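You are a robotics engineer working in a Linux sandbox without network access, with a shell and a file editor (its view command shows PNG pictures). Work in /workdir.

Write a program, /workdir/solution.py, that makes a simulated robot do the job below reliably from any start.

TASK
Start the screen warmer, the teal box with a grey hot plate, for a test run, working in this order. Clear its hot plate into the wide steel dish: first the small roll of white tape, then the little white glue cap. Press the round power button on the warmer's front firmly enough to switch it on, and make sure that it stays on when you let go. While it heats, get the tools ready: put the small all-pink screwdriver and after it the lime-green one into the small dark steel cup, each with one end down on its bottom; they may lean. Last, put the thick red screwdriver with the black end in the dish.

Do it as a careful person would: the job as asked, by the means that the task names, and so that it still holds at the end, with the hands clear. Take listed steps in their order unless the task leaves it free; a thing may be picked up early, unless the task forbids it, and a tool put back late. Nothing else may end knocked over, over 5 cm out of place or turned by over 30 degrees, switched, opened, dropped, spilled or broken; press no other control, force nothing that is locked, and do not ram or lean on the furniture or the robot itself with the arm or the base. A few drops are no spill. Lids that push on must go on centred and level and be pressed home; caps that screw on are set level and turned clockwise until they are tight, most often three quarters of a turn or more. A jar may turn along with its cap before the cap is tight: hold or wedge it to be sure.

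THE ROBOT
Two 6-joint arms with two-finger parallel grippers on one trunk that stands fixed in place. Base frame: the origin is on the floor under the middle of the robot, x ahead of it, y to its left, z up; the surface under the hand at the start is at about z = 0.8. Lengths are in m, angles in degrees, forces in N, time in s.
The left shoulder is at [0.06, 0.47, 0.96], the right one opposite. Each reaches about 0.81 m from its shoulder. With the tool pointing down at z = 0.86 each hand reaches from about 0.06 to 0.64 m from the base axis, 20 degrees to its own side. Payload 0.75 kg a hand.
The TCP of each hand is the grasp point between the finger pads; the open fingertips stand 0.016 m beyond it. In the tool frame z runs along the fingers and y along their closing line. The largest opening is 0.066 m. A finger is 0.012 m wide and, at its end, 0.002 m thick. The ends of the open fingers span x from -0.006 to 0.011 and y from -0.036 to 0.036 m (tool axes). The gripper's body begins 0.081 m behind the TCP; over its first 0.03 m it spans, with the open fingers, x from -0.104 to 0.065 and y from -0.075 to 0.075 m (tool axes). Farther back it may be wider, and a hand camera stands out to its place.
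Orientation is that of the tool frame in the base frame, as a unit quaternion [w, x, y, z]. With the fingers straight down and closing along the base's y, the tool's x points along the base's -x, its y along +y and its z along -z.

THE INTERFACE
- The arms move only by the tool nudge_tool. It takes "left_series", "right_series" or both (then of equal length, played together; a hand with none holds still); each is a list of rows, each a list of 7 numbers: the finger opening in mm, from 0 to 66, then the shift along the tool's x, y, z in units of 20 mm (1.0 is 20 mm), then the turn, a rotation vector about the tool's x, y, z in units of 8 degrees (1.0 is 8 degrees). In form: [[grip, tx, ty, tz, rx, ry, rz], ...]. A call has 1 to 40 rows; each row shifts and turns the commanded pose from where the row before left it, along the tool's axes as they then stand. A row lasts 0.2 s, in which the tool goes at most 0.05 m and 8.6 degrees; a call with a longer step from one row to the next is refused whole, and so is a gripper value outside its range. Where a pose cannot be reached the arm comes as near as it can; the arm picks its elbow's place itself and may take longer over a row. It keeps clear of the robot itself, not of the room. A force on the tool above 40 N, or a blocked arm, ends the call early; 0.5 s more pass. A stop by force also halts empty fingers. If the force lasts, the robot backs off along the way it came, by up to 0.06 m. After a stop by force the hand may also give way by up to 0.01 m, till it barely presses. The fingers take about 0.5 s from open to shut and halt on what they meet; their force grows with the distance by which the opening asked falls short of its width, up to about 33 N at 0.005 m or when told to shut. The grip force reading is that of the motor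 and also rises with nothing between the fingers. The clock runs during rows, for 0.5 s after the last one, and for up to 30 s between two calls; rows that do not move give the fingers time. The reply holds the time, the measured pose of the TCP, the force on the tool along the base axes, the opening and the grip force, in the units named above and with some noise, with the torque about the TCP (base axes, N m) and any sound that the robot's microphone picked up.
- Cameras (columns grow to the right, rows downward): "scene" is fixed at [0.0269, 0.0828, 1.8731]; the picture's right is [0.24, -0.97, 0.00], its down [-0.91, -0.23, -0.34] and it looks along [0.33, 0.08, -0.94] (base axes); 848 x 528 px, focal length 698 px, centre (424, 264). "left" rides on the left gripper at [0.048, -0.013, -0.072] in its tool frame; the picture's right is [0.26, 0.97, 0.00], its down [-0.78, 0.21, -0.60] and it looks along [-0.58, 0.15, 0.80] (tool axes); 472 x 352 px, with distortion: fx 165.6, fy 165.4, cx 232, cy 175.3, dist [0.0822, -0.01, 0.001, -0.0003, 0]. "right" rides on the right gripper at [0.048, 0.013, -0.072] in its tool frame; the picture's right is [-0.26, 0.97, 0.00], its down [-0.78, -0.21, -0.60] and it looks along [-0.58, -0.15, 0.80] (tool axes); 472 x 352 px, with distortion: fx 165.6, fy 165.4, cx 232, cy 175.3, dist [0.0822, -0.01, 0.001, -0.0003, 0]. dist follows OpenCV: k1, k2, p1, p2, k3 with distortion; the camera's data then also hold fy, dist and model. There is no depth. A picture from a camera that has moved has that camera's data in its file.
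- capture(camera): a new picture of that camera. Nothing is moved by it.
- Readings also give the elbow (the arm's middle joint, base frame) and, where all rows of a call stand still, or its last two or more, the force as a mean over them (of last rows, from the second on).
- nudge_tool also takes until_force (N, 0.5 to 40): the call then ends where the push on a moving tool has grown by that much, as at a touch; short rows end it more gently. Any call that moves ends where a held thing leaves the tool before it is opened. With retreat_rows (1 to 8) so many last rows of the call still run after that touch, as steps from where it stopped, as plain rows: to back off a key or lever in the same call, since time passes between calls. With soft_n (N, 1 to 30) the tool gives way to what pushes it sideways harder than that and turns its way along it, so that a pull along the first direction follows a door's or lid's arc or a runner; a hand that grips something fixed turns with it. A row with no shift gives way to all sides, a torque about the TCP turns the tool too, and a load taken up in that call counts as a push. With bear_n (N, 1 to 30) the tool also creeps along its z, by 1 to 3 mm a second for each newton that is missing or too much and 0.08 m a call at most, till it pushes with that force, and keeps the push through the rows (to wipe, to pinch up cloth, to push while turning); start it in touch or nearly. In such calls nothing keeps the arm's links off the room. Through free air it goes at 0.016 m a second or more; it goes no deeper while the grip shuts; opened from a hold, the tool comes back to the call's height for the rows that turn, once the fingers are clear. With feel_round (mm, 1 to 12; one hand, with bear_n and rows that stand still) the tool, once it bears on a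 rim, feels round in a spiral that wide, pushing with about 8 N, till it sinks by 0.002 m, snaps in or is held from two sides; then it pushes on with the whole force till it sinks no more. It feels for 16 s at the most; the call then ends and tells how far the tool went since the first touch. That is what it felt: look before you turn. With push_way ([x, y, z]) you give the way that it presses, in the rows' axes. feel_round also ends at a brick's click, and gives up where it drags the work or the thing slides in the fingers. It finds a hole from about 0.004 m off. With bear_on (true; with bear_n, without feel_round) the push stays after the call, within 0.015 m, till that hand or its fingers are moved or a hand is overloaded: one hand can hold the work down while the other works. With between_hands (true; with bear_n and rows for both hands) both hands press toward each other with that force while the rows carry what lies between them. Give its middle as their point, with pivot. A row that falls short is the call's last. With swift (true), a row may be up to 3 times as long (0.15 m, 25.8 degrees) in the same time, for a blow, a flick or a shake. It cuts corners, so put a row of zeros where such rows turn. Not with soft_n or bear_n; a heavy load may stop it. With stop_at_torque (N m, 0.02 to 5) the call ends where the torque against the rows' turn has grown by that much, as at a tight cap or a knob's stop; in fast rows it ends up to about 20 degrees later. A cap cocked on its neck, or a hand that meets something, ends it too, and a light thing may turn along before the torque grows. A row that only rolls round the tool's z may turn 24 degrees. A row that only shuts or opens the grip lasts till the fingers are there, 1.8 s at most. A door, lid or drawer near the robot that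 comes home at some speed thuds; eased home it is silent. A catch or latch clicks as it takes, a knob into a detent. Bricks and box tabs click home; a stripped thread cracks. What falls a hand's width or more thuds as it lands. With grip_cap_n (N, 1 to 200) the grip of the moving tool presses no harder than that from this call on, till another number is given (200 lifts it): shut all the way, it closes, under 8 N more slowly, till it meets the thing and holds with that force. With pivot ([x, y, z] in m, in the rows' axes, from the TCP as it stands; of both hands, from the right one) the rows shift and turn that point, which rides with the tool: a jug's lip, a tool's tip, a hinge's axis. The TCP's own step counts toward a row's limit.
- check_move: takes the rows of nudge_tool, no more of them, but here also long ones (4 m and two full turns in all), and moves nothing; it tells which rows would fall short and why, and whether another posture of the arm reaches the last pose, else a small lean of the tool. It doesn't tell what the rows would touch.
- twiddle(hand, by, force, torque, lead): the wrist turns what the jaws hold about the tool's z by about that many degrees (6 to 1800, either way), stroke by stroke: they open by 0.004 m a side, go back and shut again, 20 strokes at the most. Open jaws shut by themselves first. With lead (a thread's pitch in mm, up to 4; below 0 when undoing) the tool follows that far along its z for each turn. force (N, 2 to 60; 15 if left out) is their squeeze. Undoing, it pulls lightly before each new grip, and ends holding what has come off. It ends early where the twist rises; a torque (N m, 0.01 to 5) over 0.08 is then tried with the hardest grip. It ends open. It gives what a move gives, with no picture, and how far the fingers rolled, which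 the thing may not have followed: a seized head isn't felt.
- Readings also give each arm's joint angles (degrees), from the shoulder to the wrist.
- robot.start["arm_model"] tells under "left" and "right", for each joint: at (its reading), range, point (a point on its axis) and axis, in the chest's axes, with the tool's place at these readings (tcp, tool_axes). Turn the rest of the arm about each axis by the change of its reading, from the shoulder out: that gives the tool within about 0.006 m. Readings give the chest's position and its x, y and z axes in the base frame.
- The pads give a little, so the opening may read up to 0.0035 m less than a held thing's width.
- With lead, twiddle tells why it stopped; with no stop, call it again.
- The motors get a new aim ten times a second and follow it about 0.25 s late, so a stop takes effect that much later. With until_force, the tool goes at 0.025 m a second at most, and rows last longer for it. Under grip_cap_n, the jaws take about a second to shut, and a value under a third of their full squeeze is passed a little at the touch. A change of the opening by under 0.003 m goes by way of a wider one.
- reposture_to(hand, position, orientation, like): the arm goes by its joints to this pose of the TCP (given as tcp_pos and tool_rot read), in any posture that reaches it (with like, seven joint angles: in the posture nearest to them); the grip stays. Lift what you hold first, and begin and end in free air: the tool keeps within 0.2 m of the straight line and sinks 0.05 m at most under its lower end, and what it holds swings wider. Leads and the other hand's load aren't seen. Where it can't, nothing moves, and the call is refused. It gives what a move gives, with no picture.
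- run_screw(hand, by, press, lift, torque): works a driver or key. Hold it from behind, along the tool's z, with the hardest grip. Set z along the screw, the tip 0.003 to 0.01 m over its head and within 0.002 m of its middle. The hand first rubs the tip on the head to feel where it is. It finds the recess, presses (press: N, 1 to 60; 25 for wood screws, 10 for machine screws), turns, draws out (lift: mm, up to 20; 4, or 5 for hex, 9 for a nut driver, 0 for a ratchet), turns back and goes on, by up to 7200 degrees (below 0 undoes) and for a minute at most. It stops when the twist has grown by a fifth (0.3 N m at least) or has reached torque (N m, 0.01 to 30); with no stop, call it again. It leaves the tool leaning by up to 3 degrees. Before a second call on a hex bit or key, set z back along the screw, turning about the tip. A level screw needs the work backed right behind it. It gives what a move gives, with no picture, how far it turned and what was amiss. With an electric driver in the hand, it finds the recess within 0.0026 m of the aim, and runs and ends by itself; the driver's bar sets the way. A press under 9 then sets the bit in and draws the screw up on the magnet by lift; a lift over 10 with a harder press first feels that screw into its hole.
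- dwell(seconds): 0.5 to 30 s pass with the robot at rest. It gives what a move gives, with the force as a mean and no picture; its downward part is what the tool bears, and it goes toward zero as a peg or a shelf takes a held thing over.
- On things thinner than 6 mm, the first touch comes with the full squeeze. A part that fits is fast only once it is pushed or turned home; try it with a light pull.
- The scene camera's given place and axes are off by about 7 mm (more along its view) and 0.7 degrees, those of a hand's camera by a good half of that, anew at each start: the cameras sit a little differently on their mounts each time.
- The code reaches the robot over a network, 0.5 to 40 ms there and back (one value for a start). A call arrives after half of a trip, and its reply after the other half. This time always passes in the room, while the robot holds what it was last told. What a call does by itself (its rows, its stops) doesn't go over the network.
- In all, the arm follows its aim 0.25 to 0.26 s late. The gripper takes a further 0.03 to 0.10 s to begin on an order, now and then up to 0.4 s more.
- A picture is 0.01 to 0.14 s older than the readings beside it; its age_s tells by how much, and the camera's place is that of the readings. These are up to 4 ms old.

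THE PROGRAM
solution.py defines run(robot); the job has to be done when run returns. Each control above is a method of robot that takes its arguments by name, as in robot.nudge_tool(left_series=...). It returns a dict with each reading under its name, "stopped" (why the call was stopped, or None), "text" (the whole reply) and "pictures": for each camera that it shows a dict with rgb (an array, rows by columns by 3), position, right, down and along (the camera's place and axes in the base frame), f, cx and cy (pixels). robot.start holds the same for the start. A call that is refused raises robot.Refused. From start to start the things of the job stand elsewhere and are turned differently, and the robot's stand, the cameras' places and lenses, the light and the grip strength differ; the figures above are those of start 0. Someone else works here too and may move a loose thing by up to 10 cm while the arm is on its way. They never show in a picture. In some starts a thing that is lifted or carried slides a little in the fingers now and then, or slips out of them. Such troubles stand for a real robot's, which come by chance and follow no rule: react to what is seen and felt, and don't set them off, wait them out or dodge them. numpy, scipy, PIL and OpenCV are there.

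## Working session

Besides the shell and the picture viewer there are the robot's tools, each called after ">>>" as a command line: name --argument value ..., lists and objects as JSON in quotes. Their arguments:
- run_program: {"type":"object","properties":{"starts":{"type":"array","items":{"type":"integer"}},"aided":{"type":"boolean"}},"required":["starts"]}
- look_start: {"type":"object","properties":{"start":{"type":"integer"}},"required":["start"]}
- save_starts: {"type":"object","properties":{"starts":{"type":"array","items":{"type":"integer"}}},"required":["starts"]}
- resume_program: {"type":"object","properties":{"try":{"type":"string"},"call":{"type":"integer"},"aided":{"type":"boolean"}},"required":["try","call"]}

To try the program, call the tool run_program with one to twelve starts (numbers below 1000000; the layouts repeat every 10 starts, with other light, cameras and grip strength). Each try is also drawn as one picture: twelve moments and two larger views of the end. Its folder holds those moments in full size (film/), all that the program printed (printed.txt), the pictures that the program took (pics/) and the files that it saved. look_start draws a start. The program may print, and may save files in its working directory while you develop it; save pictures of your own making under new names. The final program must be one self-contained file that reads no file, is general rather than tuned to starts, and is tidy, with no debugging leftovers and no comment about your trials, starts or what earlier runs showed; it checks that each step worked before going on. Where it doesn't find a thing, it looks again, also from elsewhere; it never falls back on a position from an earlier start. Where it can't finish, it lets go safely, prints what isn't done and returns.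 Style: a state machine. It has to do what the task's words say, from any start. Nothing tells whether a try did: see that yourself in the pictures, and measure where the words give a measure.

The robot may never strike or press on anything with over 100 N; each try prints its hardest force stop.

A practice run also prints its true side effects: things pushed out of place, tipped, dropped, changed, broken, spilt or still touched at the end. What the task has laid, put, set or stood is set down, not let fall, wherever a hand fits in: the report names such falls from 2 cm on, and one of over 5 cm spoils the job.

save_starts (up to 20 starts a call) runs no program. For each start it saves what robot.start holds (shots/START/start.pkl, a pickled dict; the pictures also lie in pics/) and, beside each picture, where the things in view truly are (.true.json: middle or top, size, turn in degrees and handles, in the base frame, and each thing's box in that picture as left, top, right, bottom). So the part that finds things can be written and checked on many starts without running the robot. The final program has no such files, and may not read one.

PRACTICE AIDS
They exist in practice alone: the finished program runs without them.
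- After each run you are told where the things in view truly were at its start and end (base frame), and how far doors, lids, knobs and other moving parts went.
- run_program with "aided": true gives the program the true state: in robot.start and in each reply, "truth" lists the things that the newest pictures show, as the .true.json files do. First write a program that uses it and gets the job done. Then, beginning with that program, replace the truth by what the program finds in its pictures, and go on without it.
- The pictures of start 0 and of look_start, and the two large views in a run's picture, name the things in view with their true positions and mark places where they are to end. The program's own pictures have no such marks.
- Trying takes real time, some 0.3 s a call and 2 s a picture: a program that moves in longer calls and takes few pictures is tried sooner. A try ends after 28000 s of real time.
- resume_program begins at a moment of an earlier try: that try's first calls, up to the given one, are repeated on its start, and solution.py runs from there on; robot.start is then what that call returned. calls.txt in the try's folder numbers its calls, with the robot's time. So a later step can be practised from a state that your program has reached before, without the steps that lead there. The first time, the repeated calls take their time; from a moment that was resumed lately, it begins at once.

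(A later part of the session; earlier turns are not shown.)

```bash
cd /workdir && cat dev/src/03_view.py dev/src/04_calib.py dev/src/05_arm.py
```

```text
# ------------------------------------------------------------------------------- views


def finger_pieces(opening):
    """The corners of the convex pieces that make up both fingers, in the tool frame."""
    half = opening / 2
    return [
        np.array([
            (x, sign * y, z)
            for z, xs, thickness in sections
            for x in xs
            for y in (half, half + thickness)
        ])
        for sign in (-1, 1)
        for sections in zip(FINGER_SECTIONS, FINGER_SECTIONS[1:])
    ]


def box_corners(box):
    return np.column_stack(grid(*box))


def lookup(image, pixels):
    """The image's values at these pixel places, and zero outside the picture."""
    flat = pixels.astype(np.float32).reshape(-1, 2)
    padded = np.pad(flat, ((0, 1024 - len(flat) % 1024), (0, 0))).reshape(-1, 1024, 2)
    values = cv2.remap(image, padded, None, cv2.INTER_LINEAR)
    values = values.reshape((-1,) + image.shape[2:])[: len(flat)]
    return values.reshape(pixels.shape[:-1] + image.shape[2:])


class View:
    """A picture with its lens, its camera's pose, and a mask of what the robot hides."""

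    def __init__(self, camera, picture):
        self.camera = camera
        self.rgb = np.ascontiguousarray(picture["rgb"][..., :3])
        axes = np.column_stack([picture["right"], picture["down"], picture["along"]])
        self.read_pose = make_pose(picture["position"], Rotation.from_matrix(axes).as_matrix())
        self.pose = self.read_pose
        self.focal = np.array([picture["f"], picture.get("fy", picture["f"])])
        self.centre = np.array([picture["cx"], picture["cy"]])
        self.distortion = np.asarray(picture.get("dist", np.zeros(5)), float)
        self.joints = None
        self.clear = np.ones(self.rgb.shape[:2], np.float32)

    @property
    def position(self):
        return self.pose[:3, 3]

    def project(self, points):
        """Pixel places of points; those behind or far beside the camera get -1000."""
        local = (points - self.position) @ self.pose[:3, :3]
        depth = np.maximum(local[..., 2], 1e-6)
        x, y = local[..., 0] / depth, local[..., 1] / depth
        k1, k2, p1, p2, _ = self.distortion
        r2 = x * x + y * y
        gain = 1 + r2 * (k1 + r2 * k2)
        u = x * gain + 2 * p1 * x * y + p2 * (r2 + 2 * x * x)
        v = y * gain + 2 * p2 * x * y + p1 * (r2 + 2 * y * y)
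        pixels = np.stack([u, v], axis=-1) * self.focal + self.centre
        return np.where((r2 < 5)[..., None], pixels, -1000.0)

    def bearings(self, pixels):
        """Unit rays through pixels, in the camera's own axes."""
        ideal = (np.reshape(pixels, (-1, 1, 2)) - self.centre) / self.focal
        criteria = (cv2.TERM_CRITERIA_COUNT, 20, 0)
        flat = cv2.undistortPointsIter(ideal, np.eye(3), self.distortion, None, None, criteria)
        return unit(np.column_stack([flat.reshape(-1, 2), np.ones(len(flat))]))

    def cast(self, pixels, height):
        """Where the rays through these pixels come down to this height."""
        rays = self.bearings(pixels) @ self.pose[:3, :3].T
        rays = rays[rays[:, 2] < -0.2]
        return self.position + rays * (height - self.position[2]) / rays[:, 2:]

    def pixel_size(self, points):
        """How long a stretch one pixel covers at these points."""
        return np.maximum((points - self.position) @ self.pose[:3, 2], 0.02) / self.focal[0]

    def sample(self, image, points):
        return lookup(image, self.project(points))

    def hide(self, corners, margin=0):
        """Masks the convex body with these corners."""
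        share = np.linspace(0, 0.5, 12)[:, None, None, None]
        pixels = self.project(corners[:, None] * share + corners[None] * (1 - share))
        pixels = pixels[pixels[..., 0] > -1000]
        if len(pixels):
            hull = cv2.convexHull(np.round(pixels).astype(np.int32))
            cv2.fillConvexPoly(self.clear, hull, 0)
            cv2.polylines(self.clear, [hull], True, 0, 2 * margin + 1)

    def without(self, bodies):
        """A copy of this view with more convex bodies masked."""
        view = copy.copy(self)
        view.clear = self.clear.copy()
        for corners in bodies:
            view.hide(corners, margin=1)
        return view


class Sheet:
    """A grid of points on a horizontal plane, onto which views are rectified."""

    def __init__(self, low, high, height, step):
        x, y = np.meshgrid(*(np.arange(low[i], high[i], step) for i in (0, 1)), indexing="ij")
        self.points = np.dstack([x, y, np.full_like(x, height)])
        self.step = step

    @classmethod
    def around(cls, centre, reach, height, step):
        return cls(centre[:2] - reach, centre[:2] + reach, height, step)

    def place(self, cells):
        """The points at (row, column) cells, which need not be whole numbers."""
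        cells = np.asarray(cells, float)
        flat = np.concatenate([cells, np.zeros(cells.shape[:-1] + (1,))], axis=-1)
        return self.points[0, 0] + flat * self.step


# ------------------------------------------------------------------------- calibration


class Features:
    """SIFT features of a view, taken from its picture rectified onto the table."""

    def __init__(self, view, bounds):
        height = view.position[2] - NOMINAL_TABLE_Z
        low = np.maximum(view.position[:2] - 2 * height, bounds[0])
        high = np.minimum(view.position[:2] + 2 * height, bounds[1])
        sheet = Sheet(low, high, NOMINAL_TABLE_Z, np.clip(height / 270, 0.6 * MM, 1.1 * MM))
        grey = cv2.cvtColor(view.rgb, cv2.COLOR_RGB2GRAY)
        image = view.sample((255 * (grey / 255) ** 0.6).astype(np.uint8), sheet.points)
        usable = (view.sample(view.clear, sheet.points) > 0.99).astype(np.uint8)
        usable = cv2.erode(usable, np.ones((9, 9)))
        sift = cv2.SIFT_create(3000, contrastThreshold=0.02, enable_precise_upscale=True)
        spots = {k.pt: k for k in sift.detect(image, usable) if k.size < 14}
        for spot in spots.values():
            spot.angle = 0
        spots, descriptors = sift.compute(image, list(spots.values()))
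        if not spots:
            raise Setback(f"the {view.camera} camera shows no detail of the bench")
        self.points = sheet.place([spot.pt[::-1] for spot in spots])
        self.bearings = view.bearings(view.project(self.points))
        self.descriptors = np.sqrt(descriptors / (descriptors.sum(axis=1, keepdims=True) + 1))

    def match(self, other):
        """Index pairs of alike features that also agree about the table's plane."""
        likeness = self.descriptors @ other.descriptors.T
        apart = cdist(self.points, other.points)
        likeness[apart > 0.07] = 0
        rows = np.arange(len(likeness))
        best = likeness.argmax(axis=1)
        mutual = likeness.argmax(axis=0)[best] == rows
        first = likeness[rows, best]
        likeness[rows, best] = 0
        good = mutual & (first > 0.85) & (1 - first < 0.6 * (1 - likeness.max(axis=1)))
        pairs = np.column_stack([rows[good], best[good]])
        if len(pairs) >= 10:
            here, there = self.points[pairs[:, 0], :2], other.points[pairs[:, 1], :2]
            _, agree = cv2.findHomography(here / MM, there / MM, cv2.RANSAC, 2.5)
            if agree is not None and agree.sum() >= 10:
                return pairs[agree[:, 0] > 0]
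        return pairs[:0]


class Calibration:
    """Where the hands and cameras truly are, as opposed to where they are read.

    The unknowns are each arm's joint offsets, each camera's seat on its mount and the
    table's height. They are fitted to features that several views have in common.
    """

    JOINTS = {"left": slice(0, 6), "right": slice(12, 18)}
    MOUNT = {"left": slice(6, 12), "right": slice(18, 24), "scene": slice(24, 30)}
    ARM_SPREAD = [1.0 * DEG] * 3 + [3.0 * DEG] * 3 + [4 * MM] * 3 + [0.4 * DEG] * 3
    SPREAD = np.array(2 * ARM_SPREAD + [8 * MM] * 3 + [0.7 * DEG] * 3 + [5 * MM])
    VIEW_SPREAD = np.array([0.5 * MM] * 3 + [0.12 * DEG] * 3)

    def __init__(self, chains):
        self.chains = chains
        self.values = np.zeros(len(self.SPREAD))

    @property
    def table(self):
        return NOMINAL_TABLE_Z + self.values[-1]

    def offsets(self, side):
        return self.values[self.JOINTS[side]]

    def correction(self, side, joints, values=None):
        """The motion that takes whatever rides on a hand from its read to its true place."""
        values = self.values if values is None else values
        true, read = self.chains[side].forward(joints + [values[self.JOINTS[side]], np.zeros(6)])
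        return true @ np.linalg.inv(read)

    def camera_pose(self, view, values=None):
        values = self.values if values is None else values
        seat = values[self.MOUNT[view.camera]]
        pose = view.read_pose @ make_pose(seat[:3], rotation(seat[3:]))
        if view.camera in SIDES:
            pose = self.correction(view.camera, view.joints, values) @ pose
        return pose

    def fit(self, views, bounds):
        """Adjusts the unknowns; tells for each view how many features bear it out."""
        owner, track, bearings, points = self._tracks([Features(v, bounds) for v in views])
        poses = np.array([self.camera_pose(view) for view in views])
        focal = np.array([view.focal[0] for view in views])[owner]
        across = unit(np.cross(bearings, [0, 1, 0]))
        normals = np.stack([across, np.cross(bearings, across)], axis=1) * focal[:, None, None]
        for softness in np.maximum(20 * 0.65 ** np.arange(16), 0.7):
            miss = self._step(views, poses, points, owner, track, normals, softness)
        for view in views:
            view.pose = self.camera_pose(view)
        return np.bincount(owner, miss < 1.0, len(views))

    @staticmethod
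    def _tracks(features):
        """Joins matched features into tracks that each stand for one point of the bench."""
        first = np.cumsum([0] + [len(f.points) for f in features])
        links = np.concatenate([
            features[i].match(features[j]) + (first[i], first[j])
            for i, j in itertools.combinations(range(len(features)), 2)
        ])
        if len(links) < 100:
            raise Setback("the cameras' pictures have too little in common")
        graph = sparse.coo_matrix((np.ones(len(links)), links.T), shape=(first[-1],) * 2)
        label = connected_components(graph, directed=False)[1]
        shared = np.bincount(label)[label] >= 2
        owner = np.repeat(np.arange(len(features)), np.diff(first))[shared]
        _, sample, track = np.unique(label[shared], return_index=True, return_inverse=True)
        bearings = np.concatenate([f.bearings for f in features])[shared]
        points = np.concatenate([f.points for f in features])[shared][sample]
        return owner, track, bearings, points

    def _step(self, views, poses, points, owner, track, normals, softness):
        """One Gauss-Newton step of the bundle adjustment; returns the misses in pixels."""
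        count, unknowns = len(points), len(self.values)
        size = 6 * len(views) + unknowns

        def rows(values, first_column, width):
            """Sparse Jacobian rows, each with one run of values from its first column on."""
            values = values.reshape(-1, values.shape[-1])
            columns = first_column.reshape(-1, 1) + np.arange(values.shape[1])
            starts = np.arange(len(values) + 1) * values.shape[1]
            shape = (len(values), width)
            return sparse.csr_matrix((values.ravel(), columns.ravel(), starts), shape=shape)

        # Each feature's ray should pass through its point.
        offset = points[track] - poses[owner, :3, 3]
        distance = np.linalg.norm(offset, axis=1)[:, None, None]
        ray = unit(offset)[:, None, :]
        planes = normals @ np.swapaxes(poses[owner, :3, :3], 1, 2)
        error = np.sum(planes * ray, axis=2)
        miss = np.linalg.norm(error, axis=1)
        weight = (2 / np.sqrt(1 + (miss / softness) ** 2))[:, None, None]
        slope = (planes - error[..., None] * ray) / distance * weight
        turn = np.cross(planes, ray) * weight
        by_point = [rows(slope, np.repeat(3 * track, 2), 3 * count)]
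        by_camera = [rows(np.dstack([-slope, turn]), np.repeat(6 * owner, 2), size)]
        errors = [(error * weight[..., 0]).ravel()]

        # Most points lie on the table or on flat things; none lies under it.
        rise = points[:, 2] - self.table
        spread = np.where(rise > 0, 2.5 * MM, 1.5 * MM)
        weight = 0.3 / np.sqrt(spread**2 + rise**2)[:, None]
        by_point.append(rows(weight, 3 * np.arange(count) + 2, 3 * count))
        by_camera.append(rows(-weight, np.full(count, size - 1), size))
        errors.append(rise * weight[:, 0])

        # Each view stands near where the unknowns put it, and these are small.
        prior = np.diag(1 / np.r_[np.tile(self.VIEW_SPREAD, len(views)), self.SPREAD])
        departure = []
        for i, view in enumerate(views):
            expected = self.camera_pose(view)
            departure.append(difference(poses[i], expected))
            for k, probe in enumerate(np.eye(unknowns) * 1e-5):
                change = difference(self.camera_pose(view, self.values + probe), expected) / 1e-5
                prior[6 * i : 6 * i + 6, k - unknowns] = -change / self.VIEW_SPREAD
        departure = np.r_[np.ravel(departure), self.values] * np.diag(prior)

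        by_point, by_camera = sparse.vstack(by_point), sparse.vstack(by_camera)
        errors = np.concatenate(errors)
        blocks = (by_point.T @ by_point + sparse.identity(3 * count)).tobsr((3, 3))
        blocks.data = np.linalg.inv(blocks.data)
        mixed = by_camera.T @ by_point
        pull = by_point.T @ errors
        normal = (by_camera.T @ by_camera - mixed @ blocks @ mixed.T).toarray() + prior.T @ prior
        gradient = by_camera.T @ errors - mixed @ (blocks @ pull) + prior.T @ departure
        step = -np.linalg.solve(normal, gradient)
        points -= (blocks @ (pull + mixed.T @ step)).reshape(-1, 3)
        for i in range(len(views)):
            poses[i] = nudged(poses[i], step[6 * i : 6 * i + 6])
        self.values += step[-unknowns:]
        return miss


# -------------------------------------------------------------------------------- arms


def joint_path(waypoints, count):
    """Joint angles along straight lines between the waypoints, so many to each line."""
    lines = [np.linspace(a, b, count + 1)[1:] for a, b in zip(waypoints, waypoints[1:])]
    return np.vstack([waypoints[0], *lines])


class Rig:
    """The robot as a whole: its newest readings, its calibration, arms and cameras."""

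    def __init__(self, robot):
        self.robot = robot
        self.readings = robot.start
        start = robot.start
        chest = make_pose(start["chest position"], np.transpose(start["chest axes"]))
        chains = {side: Chain(start["arm_model"][side], chest) for side in SIDES}
        self.calibration = Calibration(chains)
        self.arms = {side: Arm(self, side, chains[side]) for side in SIDES}

    def look(self, camera):
        """A new view in which the robot's own parts are masked."""
        view = View(camera, self.robot.capture(camera=camera)["pictures"][camera])
        if camera in SIDES:
            view.joints = self.arms[camera].read_joints()
        view.pose = self.calibration.camera_pose(view)
        for side, arm in self.arms.items():
            if camera in (side, "scene"):
                for corners in arm.pieces(whole=camera == "scene"):
                    view.hide(corners, margin=3)
        return view


class Arm:
    """One arm. Poses and joint angles are true ones, unless their name says "read"."""

    def __init__(self, rig, side, chain):
        self.rig = rig
        self.side = side
        self.chain = chain
        self.outward = 1 if side == "left" else -1
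        self.grip = FULL_OPENING
        self.load = None
        self.aim = self.read_pose()

    def reading(self, name):
        return np.asarray(self.rig.readings[f"{self.side}_{name}"], float)

    def read_joints(self):
        return self.chain.angles(self.reading("joint angles"))

    def read_pose(self):
        axes = Rotation.from_quat(np.roll(self.reading("tool_rot"), -1)).as_matrix()
        return make_pose(self.reading("tcp_pos"), axes)

    @property
    def offsets(self):
        return self.rig.calibration.offsets(self.side)

    @property
    def joints(self):
        return self.read_joints() + self.offsets

    @property
    def pose(self):
        return self.rig.calibration.correction(self.side, self.read_joints()) @ self.read_pose()

    @property
    def opening(self):
        return float(self.reading("opening"))

    def station(self, swing, radius, height, turn=0.0, tilt=0.0):
        """A pose given about the shoulder; swing and turn count toward the arm's own side."""
        azimuth = swing * self.outward
        position = self.chain.shoulder + radius * level(azimuth)
        position[2] = self.rig.calibration.table + height
        return make_pose(position, tool_axes(azimuth + turn * self.outward, tilt))

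    def pieces(self, whole):
        """Convex bodies that cover the fingers or the whole arm."""
        hand = finger_pieces(self.opening) + [box_corners(box) for box in HAND_BOXES if whole]
        pieces = [carry(self.pose, corners) for corners in hand]
        if whole:
            joints = self.chain.frames(self.joints)[2][[1, 2, 4]]
            cube = box_corners([(-0.04, 0.04)] * 3)
            pieces += [np.vstack([a + cube, b + cube]) for a, b in zip(joints, joints[1:])]
        return pieces

    def follow(self, read_poses, rest=1, **options):
        """Leads the commanded pose through the poses, one row each; tells of a touch.

        A stop that until_force did not ask for is a setback.
        """
        poses = [self.aim, *read_poses]
        poses += [poses[-1]] * rest
        for first in range(0, len(poses) - 1, 40):
            part = np.array(poses[first : first + 41])
            steps = np.linalg.inv(part[:-1]) @ part[1:]
            grips = np.full(len(steps), self.grip / MM)
            turns = rotation_vector(steps[:, :3, :3]) / (8 * DEG)
            rows = np.column_stack([grips, steps[:, :3, 3] / 0.02, turns]).tolist()
            reply = self.rig.robot.nudge_tool(**{f"{self.side}_series": rows}, **options)
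            self.rig.readings = reply
            self.aim = part[-1]
            if reply["stopped"]:
                self.aim = self.read_pose()
                if "as much as was asked" not in reply["stopped"]:
                    raise Setback(f"the {self.side} arm {reply['stopped']}")
                return True
        return False

    @staticmethod
    def pace(rows):
        """The shares of a move at which its rows end, so that it starts and ends gently."""
        count = max(int(np.ceil(rows)), 1)
        steps = np.r_[0.3, 0.65, np.ones(count - 1), 0.65, 0.3] if count > 2 else np.ones(count)
        return np.cumsum(steps) / steps.sum()

    @staticmethod
    def rows_needed(change, speed):
        distance, angle = np.linalg.norm(np.reshape(change, (2, 3)), axis=1)
        return max(distance / (0.2 * speed), angle / (7 * DEG))

    def swing(self, waypoints, speed=0.2):
        """Moves through these sets of joint angles, turning all joints evenly between."""
        path = joint_path([self.chain.inverse(self.aim), *(waypoints - self.offsets)], 30)
        poses = self.chain.forward(path)
        rows = [self.rows_needed(difference(b, a), speed) for a, b in zip(poses, poses[1:])]
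        rows = np.cumsum([0.0, *rows])
        ends = self.pace(rows[-1]) * rows[-1]
        self.follow(self.chain.forward(np.transpose([np.interp(ends, rows, q) for q in path.T])))

    def slide(self, change, speed=0.05, **options):
        """Shifts and turns the commanded pose evenly, the TCP in a straight line."""
        shares = self.pace(self.rows_needed(change, speed))
        return self.follow(nudged(self.aim, shares[:, None] * change), **options)

    def steer(self, pose, speed=0.05, tries=3, **options):
        """Moves straight to the pose, making up for the joints' lag; tells of a touch."""
        for _ in range(tries):
            error = difference(pose, self.pose)
            if np.linalg.norm(error[:3]) < 1.2 * MM and np.linalg.norm(error[3:]) < 1 * DEG:
                break
            if self.slide(error, speed, **options):
                return True
        return False

    def set_grip(self, opening, **options):
        self.grip = float(np.clip(opening, 0, FULL_OPENING))
        self.follow([], rest=3, **options)
```

```bash
cd /workdir && cat dev/src/06_shapes.py dev/src/07_see.py
```

```text
# ------------------------------------------------------------------------------ shapes

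# Ranges of hue (degrees), saturation and value.
COLOURS = {
    "lime": ((58, 105), (0.3, 2), (0.15, 2)),
    "orange": ((0, 28), (0.62, 2), (0.2, 2)),
    "red": ((-15, 18), (0.52, 2), (0.15, 2)),
    "pink": ((-32, 8), (0.2, 0.62), (0.3, 2)),
    "teal": ((172, 215), (0.3, 2), (0.08, 0.55)),
    "white": ((-360, 360), (-1, 0.22), (0.42, 2)),
    "black": ((-360, 360), (-1, 2), (-1, 0.12)),
}


def circle(radius, spacing):
    """Evenly spread outward directions for points on a circle."""
    count = int(np.clip(2 * np.pi * radius / spacing, 8, 64))
    return level(np.arange(count) * 2 * np.pi / count)


def along(start, end, spacing):
    """The middles of equal pieces of a stretch."""
    count = max(int(round(abs(end - start) / spacing)), 1)
    return start + (np.arange(count) + 0.5) * (end - start) / count


def box_distance(excess):
    """Signed distance from a box, given by how far a point lies beyond each pair of faces."""
    return np.linalg.norm(np.maximum(excess, 0), axis=-1) + np.minimum(excess.max(axis=-1), 0)


class Shape:
    """How a thing looks: marks where pictures of it show an edge or a colour.

    A mark holds a point, a direction or weight, and the normals of the two faces of which
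    one has to be turned to the camera. The origin is the thing's middle. The x axis of a
    round thing is turned to each camera, so that its outline stays at the same marks.
    """

    round = True
    slender = False
    colour = None
    probe = np.zeros(3)

    def __init__(self, name, least_merit, radius, length):
        self.name = name
        self.least_merit = least_merit
        self.radius = radius
        self.length = length
        self.marks = {}

    def depth_below(self, lean):
        return self.length / 2

    def mark(self, cue, points, values, normal, other_normal=None):
        columns = (points, values, normal, normal if other_normal is None else other_normal)
        marks = np.stack(np.broadcast_arrays(*columns), axis=-2).reshape(-1, 4, 3)
        self.marks[cue] = np.concatenate([self.marks.get(cue, marks[:0]), marks])

    def mark_ring(self, height, radius, outward, facing):
        """A circular edge between a wall that faces out (1) or in (-1) and an end face."""
        out = circle(radius, 3 * MM)
        points = radius * out + height * UP
        self.mark("edge", points, np.cross(UP, out), outward * out, facing * UP)


class Solid(Shape):
    """A solid of revolution, from its sections: (length in mm, radius in mm, colour)."""

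    def __init__(self, name, least_merit, colour, sections, bore=0.0):
        lengths, radii, colours = zip(*sections)
        super().__init__(name, least_merit, max(radii) * MM, sum(lengths) * MM)
        self.colour = colour
        self.slender = self.length > 6 * self.radius
        self.radii = np.array(radii) * MM
        self.ends = np.cumsum((0,) + lengths) * MM - self.length / 2
        middles = (self.ends[:-1] + self.ends[1:]) / 2
        self.balance = np.average(middles, weights=self.radii**2 * lengths)
        front, side = np.eye(3)[:2]
        for start, end, radius, tint in zip(self.ends, self.ends[1:], self.radii, colours):
            if radius > 2 * MM:
                outline = along(start, end, 3 * MM)[:, None, None] * UP
                self.mark("edge", outline + [radius * side, -radius * side], UP, front)
            if tint:
                middle = along(start, end, 4 * MM)[:, None, None] * UP
                inside = radius * level(np.array([-40, 0, 40]) * DEG)
                self.mark(tint, middle + inside, 1.0, front)
                if tint != "white":
                    beside = (radius + 4 * MM) * side
                    self.mark(tint, middle + [beside, -beside], -1.5, front)
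        around = np.r_[0, self.radii, 0]
        for height, below, above in zip(self.ends, around, around[1:]):
            if abs(below - above) > 1.6 * MM:
                self.mark_ring(height, max(below, above), 1, np.sign(below - above))
        if bore:
            self.probe = (bore * MM + self.radius) / 2 * side
            for end in (-1, 1):
                self.mark_ring(end * self.length / 2, bore * MM, 0, end)
        self.skin = np.concatenate([
            radius * circle(radius, 7 * MM) + height * UP
            for start, end, radius in zip(self.ends, self.ends[1:], self.radii)
            for height in np.linspace(start, end, int((end - start) / (8 * MM)) + 2)
        ])

    def radius_at(self, height):
        return self.radii[np.searchsorted(self.ends[1:-1], height)]

    def depth_below(self, lean):
        """How far the lowest point lies under the middle when the axis leans so."""
        lean = np.asarray(lean)[..., None]
        ends = np.maximum(-self.ends[:-1] * np.cos(lean), -self.ends[1:] * np.cos(lean))
        return np.max(ends + self.radii * np.abs(np.sin(lean)), axis=-1)

    def distance(self, points):
        """How far points, given in the thing's own frame, are from it."""
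        height = points[..., 2]
        across = np.hypot(points[..., 0], points[..., 1]) - self.radius_at(height)
        return box_distance(np.stack([across, np.abs(height) - self.length / 2], axis=-1))


class Vessel(Shape):
    """A round, open vessel with a sloping wall; the measures are in mm.

    The leans, in degrees, are those at which a screwdriver may rest in it.
    """

    WALL = 1.5 * MM

    def __init__(self, name, least_merit, height, rim, floor_height, floor, leans):
        super().__init__(name, least_merit, rim * MM, height * MM)
        self.leans = np.array(leans) * DEG
        self.floor_radius = floor * MM
        self.floor = floor_height * MM - self.length / 2
        self.mark_ring(self.length / 2, self.radius, 0, 1)
        out = circle(self.floor_radius, 3 * MM)
        wall = (self.radius - self.floor_radius) * UP - (self.length / 2 - self.floor) * out
        self.mark("edge", self.floor_radius * out + self.floor * UP, np.cross(UP, out), wall)

    def near_wall(self, pose, camera):
        """Convex pieces of the part of the wall that hides the inside from the camera."""
        out = level(np.arange(25) * 15 * DEG)
        rim = carry(pose, self.radius * out + self.length / 2 * UP)
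        foot = carry(pose, self.floor_radius * out - self.length / 2 * UP)
        outside = np.cross(np.diff(rim, axis=0), (rim - foot)[1:])
        hiding = np.flatnonzero(np.sum(outside * (camera - rim[1:]), axis=1) > 0)
        return [np.vstack([rim[i : i + 2], foot[i : i + 2]]) for i in hiding]

    def distance(self, points):
        """How far points, given in the vessel's own frame, are from its wall."""
        outward = np.hypot(points[..., 0], points[..., 1]) - self.floor_radius
        upward = points[..., 2] - self.floor
        flare, rise = self.radius - self.floor_radius, self.length / 2 - self.floor
        share = np.clip((outward * flare + upward * rise) / (flare**2 + rise**2), -0.2, 1)
        return np.hypot(outward - share * flare, upward - share * rise) - self.WALL

    def room_inside(self, points):
        """Like distance, but negative for points that are outside and below the rim."""
        upward = (points[..., 2] - self.floor) / (self.length / 2 - self.floor)
        wall = self.floor_radius + upward * (self.radius - self.floor_radius)
        outside = (np.hypot(points[..., 0], points[..., 1]) > wall) & (upward < 1)
        return np.where(outside, -1, 1) * self.distance(points) - 2 * self.WALL * outside


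class Warmer(Shape):
    """A teal box under a grey plate. Its x axis points out of a long side."""

    round = False
    colour = "white"
    BODY = np.array([75, 110, 42]) * MM
    PLATE = np.array([70, 104, 42]) * MM
    probe = BODY * UP

    def __init__(self, name, least_merit):
        super().__init__(name, least_merit, np.hypot(*self.BODY[:2]), 2 * self.BODY[2])
        self.floor = self.BODY[2]
        for out in level(np.arange(4) * np.pi / 2):
            side = np.cross(UP, out)
            reach = np.abs(side) @ self.PLATE - 8 * MM
            line = along(-reach, reach, 8 * MM)[:, None] * side
            edge = line + (out + UP) * self.PLATE
            self.mark("edge", edge, side, UP)
            self.mark("white", edge - 8 * MM * out, 1.0, UP)
            self.mark("white", edge + 5 * MM * out, -1.0, UP)
            for height in (-25 * MM, 25 * MM):
                self.mark("teal", line[::2] + out * self.BODY + height * UP, 1.0, out - 0.2 * UP)

    def distance(self, points):
        return box_distance(np.abs(points) - self.BODY)


class Button(Shape):
    """A black disc in a grey bezel on a teal wall. Its z axis points out of the wall."""

    def __init__(self, name, least_merit):
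        super().__init__(name, least_merit, 8.5 * MM, 0.0)
        self.mark_ring(0.0, 6.5 * MM, 0, 1)
        self.mark_ring(-2 * MM, self.radius, 0, 1)
        out = circle(self.radius, 4 * MM)
        self.mark("teal", 14 * MM * out - 4 * MM * UP, 1.0, UP)
        self.mark("teal", 6 * MM * out, -1.0, UP)


WARMER = Warmer("screen warmer", 0.45)
BUTTON = Button("power button", 0.5)
DISH = Vessel("steel dish", 0.27, height=42, rim=74, floor_height=8, floor=65, leans=(72, 81))
CUP = Vessel("steel cup", 0.29, height=52, rim=31, floor_height=2, floor=24, leans=(15, 30, 45))
TAPE = Solid("tape roll", 0.56, "white", [(14, 16.5, "white")], bore=14)
CAP = Solid("glue cap", 0.56, "white", [(4, 6, None), (9, 4.2, "white"), (9, 3.4, "white")])
# The screwdrivers' sections run from the tip to the rear end.
PINK = Solid("pink screwdriver", 0.38, "pink", [
    (11, 1, None), (9, 2.5, None), (15, 3.5, "pink"), (15, 6.3, "pink"), (22, 5, "pink"),
    (15, 6.3, "pink"), (19, 4.7, "pink"), (10, 8, "pink"),
])
GREEN = Solid("lime-green screwdriver", 0.36, "lime", [
    (18, 1, None), (10, 4.5, None), (43, 6.5, "lime"), (32, 5.3, "lime"), (9, 10.5, "orange"),
])
RED = Solid("red screwdriver", 0.28, "red", [
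    (19, 1, None), (17, 4, None), (5, 8, "white"), (83, 8, "red"), (3, 8, "white"),
    (8, 9, "black"),
])


# -------------------------------------------------------------------------- perception


@functools.lru_cache(maxsize=120)
def cue_image(view, cue, blur):
    """A view's edges, as doubled angles with a length up to 1, or its likeness to a colour."""
    if blur:
        image = cv2.GaussianBlur(cue_image(view, cue, 0), None, blur)
        return image * np.float32(np.hypot(1, blur / 2)) if cue == "edge" else image
    image = cv2.GaussianBlur(view.rgb.astype(np.float32) / 255, None, 0.6)
    if cue == "edge":
        image = np.sqrt(image + 0.02)
        dx, dy = (cv2.Sobel(image, -1, *order, scale=1 / 8) for order in ((1, 0), (0, 1)))
        xx, yy, xy = (np.mean(p, axis=2) * view.clear for p in (dx * dx, dy * dy, dx * dy))
        scale = 0.6 * (xx + yy) + cv2.GaussianBlur(xx + yy, None, 2) + 0.004**2
        return cv2.GaussianBlur(np.dstack([yy - xx, -2 * xy]) / scale[..., None], None, 0.5)
    hsv = cv2.split(cv2.cvtColor(image, cv2.COLOR_RGB2HSV))
    hsv = (np.where(hsv[0] > 270, hsv[0] - 360, hsv[0]), *hsv[1:])
    likeness = view.clear
    for values, (low, high), softness in zip(hsv, COLOURS[cue], (10, 0.15, 0.1)):
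        inside = np.minimum(values - low, high - values) / softness
        likeness = likeness * np.clip(inside + 0.5, 0, 1)
    return likeness


def evidence(shape, poses, view, blur):
    """For each pose: the agreement of edges and of colours, and the share of each in view."""
    camera = np.einsum("ni,nij->nj", view.position - poses[:, :3, 3], poses[:, :3, :3])
    if shape.round:
        spin = rotation(heading_of(camera)[:, None] * UP)
        poses = make_pose(poses[:, :3, 3], poses[:, :3, :3] @ spin)
        camera = np.einsum("ni,nij->nj", camera, spin)
    blur = blur / np.median(view.pixel_size(poses[:, :3, 3]))
    blur = 0 if blur < 0.7 else min(2 ** round(np.log2(blur)), 8)
    sums = np.zeros((3, 2, len(poses)))
    for cue, marks in shape.marks.items():
        points, values, *normals = marks.transpose(1, 0, 2)
        facing = np.maximum(*(camera @ n.T - np.sum(n * points, axis=1) for n in normals)) > 0
        pixels = view.project(carry(poses, points))
        seen = facing * lookup(view.clear, pixels)
        found = lookup(cue_image(view, cue, blur), pixels)
        if cue == "edge":
            run = view.project(carry(poses, points + 0.5 * MM * values)) - pixels
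            x, y = run[..., 0], run[..., 1]
            found = (found[..., 0] * (x * x - y * y) + found[..., 1] * 2 * x * y)
            found, weight = found / (x * x + y * y + 1e-9), np.ones(len(points))
        else:
            found, weight = found * values[:, 0], np.maximum(values[:, 0], 0)
        sums[:, int(cue != "edge")] += np.sum(found * seen, 1), seen @ weight, facing @ weight
    return sums[:2] / np.maximum(sums[2], 1)


def weigh(shape, poses, views, blur=0.0):
    """The evidence of all views together; nearer views count for more."""
    total = np.zeros((2, 2, len(poses)))
    for view in views:
        pixels = view.project(poses[:, :3, 3])
        margin = max(shape.radius, shape.length / 2) / view.pixel_size(poses[:, :3, 3])
        size = np.array(view.clear.shape[::-1]) / 2
        shown = np.flatnonzero(np.max(np.abs(pixels - size) - size, axis=1) < margin.clip(0, 200))
        for first in range(0, len(shown), 2000):
            some = shown[first : first + 2000]
            weight = MM / np.maximum(view.pixel_size(poses[some, :3, 3]), 0.7 * MM)
            total[..., some] += evidence(shape, poses[some], view, blur) * weight
    return total


def merit(shape, poses, views, blur=0.0):
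    """The mean agreement, toned down where little of the thing is seen."""
    agreement, seen = weigh(shape, poses, views, blur)
    return np.sum(agreement / (seen + 0.15), axis=0) / min(len(shape.marks), 2)


def refine(shape, pose, views, freedom, stiffness=0.004):
    """The pose near this one that fits the views best.

    Each row of the freedom is a change of pose of about the size that is to be expected.
    """
    shares, spread = np.zeros(len(freedom)), 1.0
    for blur in (2.5 * MM, 1.0 * MM, 0.0):
        def score(trials):
            poses = nudged(pose, trials @ freedom)
            return merit(shape, poses, views, blur) - stiffness * np.sum(trials**2, axis=1)

        shares, best = maximise(score, shares, spread, rounds=5, count=64)
        spread *= 0.45
    return nudged(pose, shares @ freedom), best


def resting(shape, places, heading, lean):
    """Poses in which the shape's lower end is at these places and just touches down."""
    axes = axis_axes(heading, lean)
    middle = places + axes[..., 2] * np.sign(axes[..., 2:, 2].round(6)) * shape.length / 2
    middle[..., 2] = places[..., 2] + shape.depth_below(lean)
    return make_pose(middle, axes)


def showing_colour(shape, poses, views):
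    """Those of the poses at which some view shows the shape's main colour."""
    if shape.colour is None:
        return poses
    points = carry(poses, shape.probe[None])[:, 0]
    likeness = [view.sample(cue_image(view, shape.colour, 1), points) for view in views]
    return poses[np.max(likeness, axis=0) > 0.3]


def best_match(shape, seeds, views, freedom, tries=4):
    """Refines the most promising seeds; gives the best pose and its merit."""
    if not len(seeds):
        return None, 0.0
    merits = merit(shape, seeds, views, blur=max(2.5 * MM, shape.radius / 25))
    size = max(shape.length / 2, shape.radius)
    matches = []
    for _ in range(tries):
        seed = seeds[np.argmax(merits)]
        matches.append(refine(shape, seed, views, freedom(seed)))
        apart = np.linalg.norm(seeds[:, :3, 3] - seed[:3, 3], axis=1) / size
        turned = np.linalg.norm(seeds[:, :3, 2] - seed[:3, 2], axis=1)
        merits[apart + turned < 0.6] = -1
    return max(matches, key=lambda match: match[1])


class Bench:
    """Where the things were last seen, and what room they leave."""

    LOW, HIGH = np.array([0.15, -0.85]), np.array([0.85, 0.95])

    def __init__(self):
        self.table = NOMINAL_TABLE_Z
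        self.poses = {}
        self.first_view = None

    def middle(self, shape):
        return self.poses[shape][:3, 3]

    def local(self, shape, points):
        return (points - self.middle(shape)) @ self.poses[shape][:3, :3]

    def over(self, holder, points):
        """Tells which points are above the warmer or within a vessel's rim."""
        if holder not in self.poses:
            return np.zeros(points.shape[:-1], bool)
        flat = self.local(holder, points)[..., :2]
        if holder is WARMER:
            return np.all(np.abs(flat) < WARMER.PLATE[:2], axis=-1)
        return np.linalg.norm(flat, axis=-1) < holder.radius

    def ground(self, points):
        """The height of what a thing would rest on at these places."""
        height = np.full(points.shape[:-1], self.table)
        for holder in (WARMER, DISH, CUP):
            if holder in self.poses:
                height[self.over(holder, points)] = self.middle(holder)[2] + holder.floor
        return height

    def distance(self, points, shapes):
        """For each set of points, its least distance from these shapes, up to 0.1 m."""
        nearest = np.full(points.shape[:-2], 0.1)
        for shape in shapes:
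            size = np.hypot(shape.radius, shape.length / 2)
            offset = points - self.middle(shape)
            near = np.einsum("...i,...i", offset, offset) < (size + 0.05) ** 2
            distance = np.full(near.shape, 0.1)
            distance[near] = shape.distance(self.local(shape, points[near]))
            nearest = np.minimum(nearest, distance.min(axis=-1))
        return nearest

    def seeds(self, shape, centre, reach):
        """Batches of poses in which the shape might rest near the centre, or anywhere."""
        step = 10 * MM if shape is WARMER else 3 * MM if shape is CAP else 4.5 * MM
        low, high = self.LOW, self.HIGH
        if centre is not None:
            low, high = centre[:2] - reach, centre[:2] + reach
        places = Sheet(low, high, self.table, step).points.reshape(-1, 3)
        if shape is WARMER:
            for heading in np.arange(90, 270, 6) * DEG:
                yield resting(shape, places, heading, 0.0)
        elif isinstance(shape, Vessel):
            yield resting(shape, places, 0.0, 0.0)
        else:
            places[:, 2] = self.ground(places)
            if not shape.slender:
                yield resting(shape, places, 0.0, 0.0)
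            for heading in np.arange(0, 360, 10 if shape.slender else 30) * DEG:
                yield resting(shape, places, heading, 90 * DEG)
                for vessel in (DISH, CUP) if shape.slender else ():
                    inside = places[self.over(vessel, places)]
                    for lean in (*vessel.leans, *(np.pi - vessel.leans)):
                        yield resting(shape, inside, heading, lean)

    @staticmethod
    def freedom(shape, pose):
        """The ways in which a resting thing may differ from the pose that stands for it."""
        shift, turn = np.hsplit(np.eye(6), 2)
        changes = [3 * MM * shift[:, 0], 3 * MM * shift[:, 1], 2.5 * MM * shift[:, 2]]
        if shape is WARMER or lean_of(pose) > 5 * DEG:
            changes.append((4 if shape is WARMER or shape.slender else 12) * DEG * turn @ UP)
        if shape is not WARMER and lean_of(pose) > 5 * DEG:
            changes.append(4 * DEG * turn @ unit(np.cross(UP, pose[:3, 2])))
        return np.array(changes)

    def through_walls(self, views):
        """The views with the vessels' near walls masked, which hide what lies behind."""
        vessels = [vessel for vessel in (DISH, CUP) if vessel in self.poses]
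        return [
            view.without(
                piece for v in vessels for piece in v.near_wall(self.poses[v], view.position)
            )
            for view in views
        ]

    def newly_there(self, poses, views):
        """Drops poses on the table at which the scene camera sees no change since the start."""
        points = poses[:, :3, 3]
        keep = self.ground(points) > self.table
        for view in views:
            if view.camera == "scene":
                change = cv2.blur(cv2.absdiff(view.rgb, self.first_view.rgb), (3, 3)).max(axis=2)
                seen = view.sample(view.clear * self.first_view.clear, points) > 0.9
                return poses[keep | ~seen | (view.sample(change, points) > 20)]
        return poses

    def match(self, shape, views, centre=None, reach=0.13):
        """The pose of the shape that fits the views best, and its merit."""
        if isinstance(shape, Solid):
            views = self.through_walls(views)
        batches = self.seeds(shape, centre, reach)
        seeds = np.concatenate([showing_colour(shape, batch, views) for batch in batches])
        if shape in (TAPE, CAP):
            seeds = self.newly_there(seeds, views)
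        return best_match(shape, seeds, views, functools.partial(self.freedom, shape))

    def update(self, shape, views, centre=None, reach=0.13):
        """Notes where the shape is if the views show it well enough; tells whether they do."""
        pose, quality = self.match(shape, views, centre, reach)
        dbg('match', shape.name, round(quality, 2), None if pose is None else (pose[:3, 3], pose[:3, 2]), [v.index for v in views])
        _STASH.append((shape.name, pose, quality, [v.index for v in views]))
        if quality >= shape.least_merit:
            self.poses[shape] = pose
        return quality >= shape.least_merit
```

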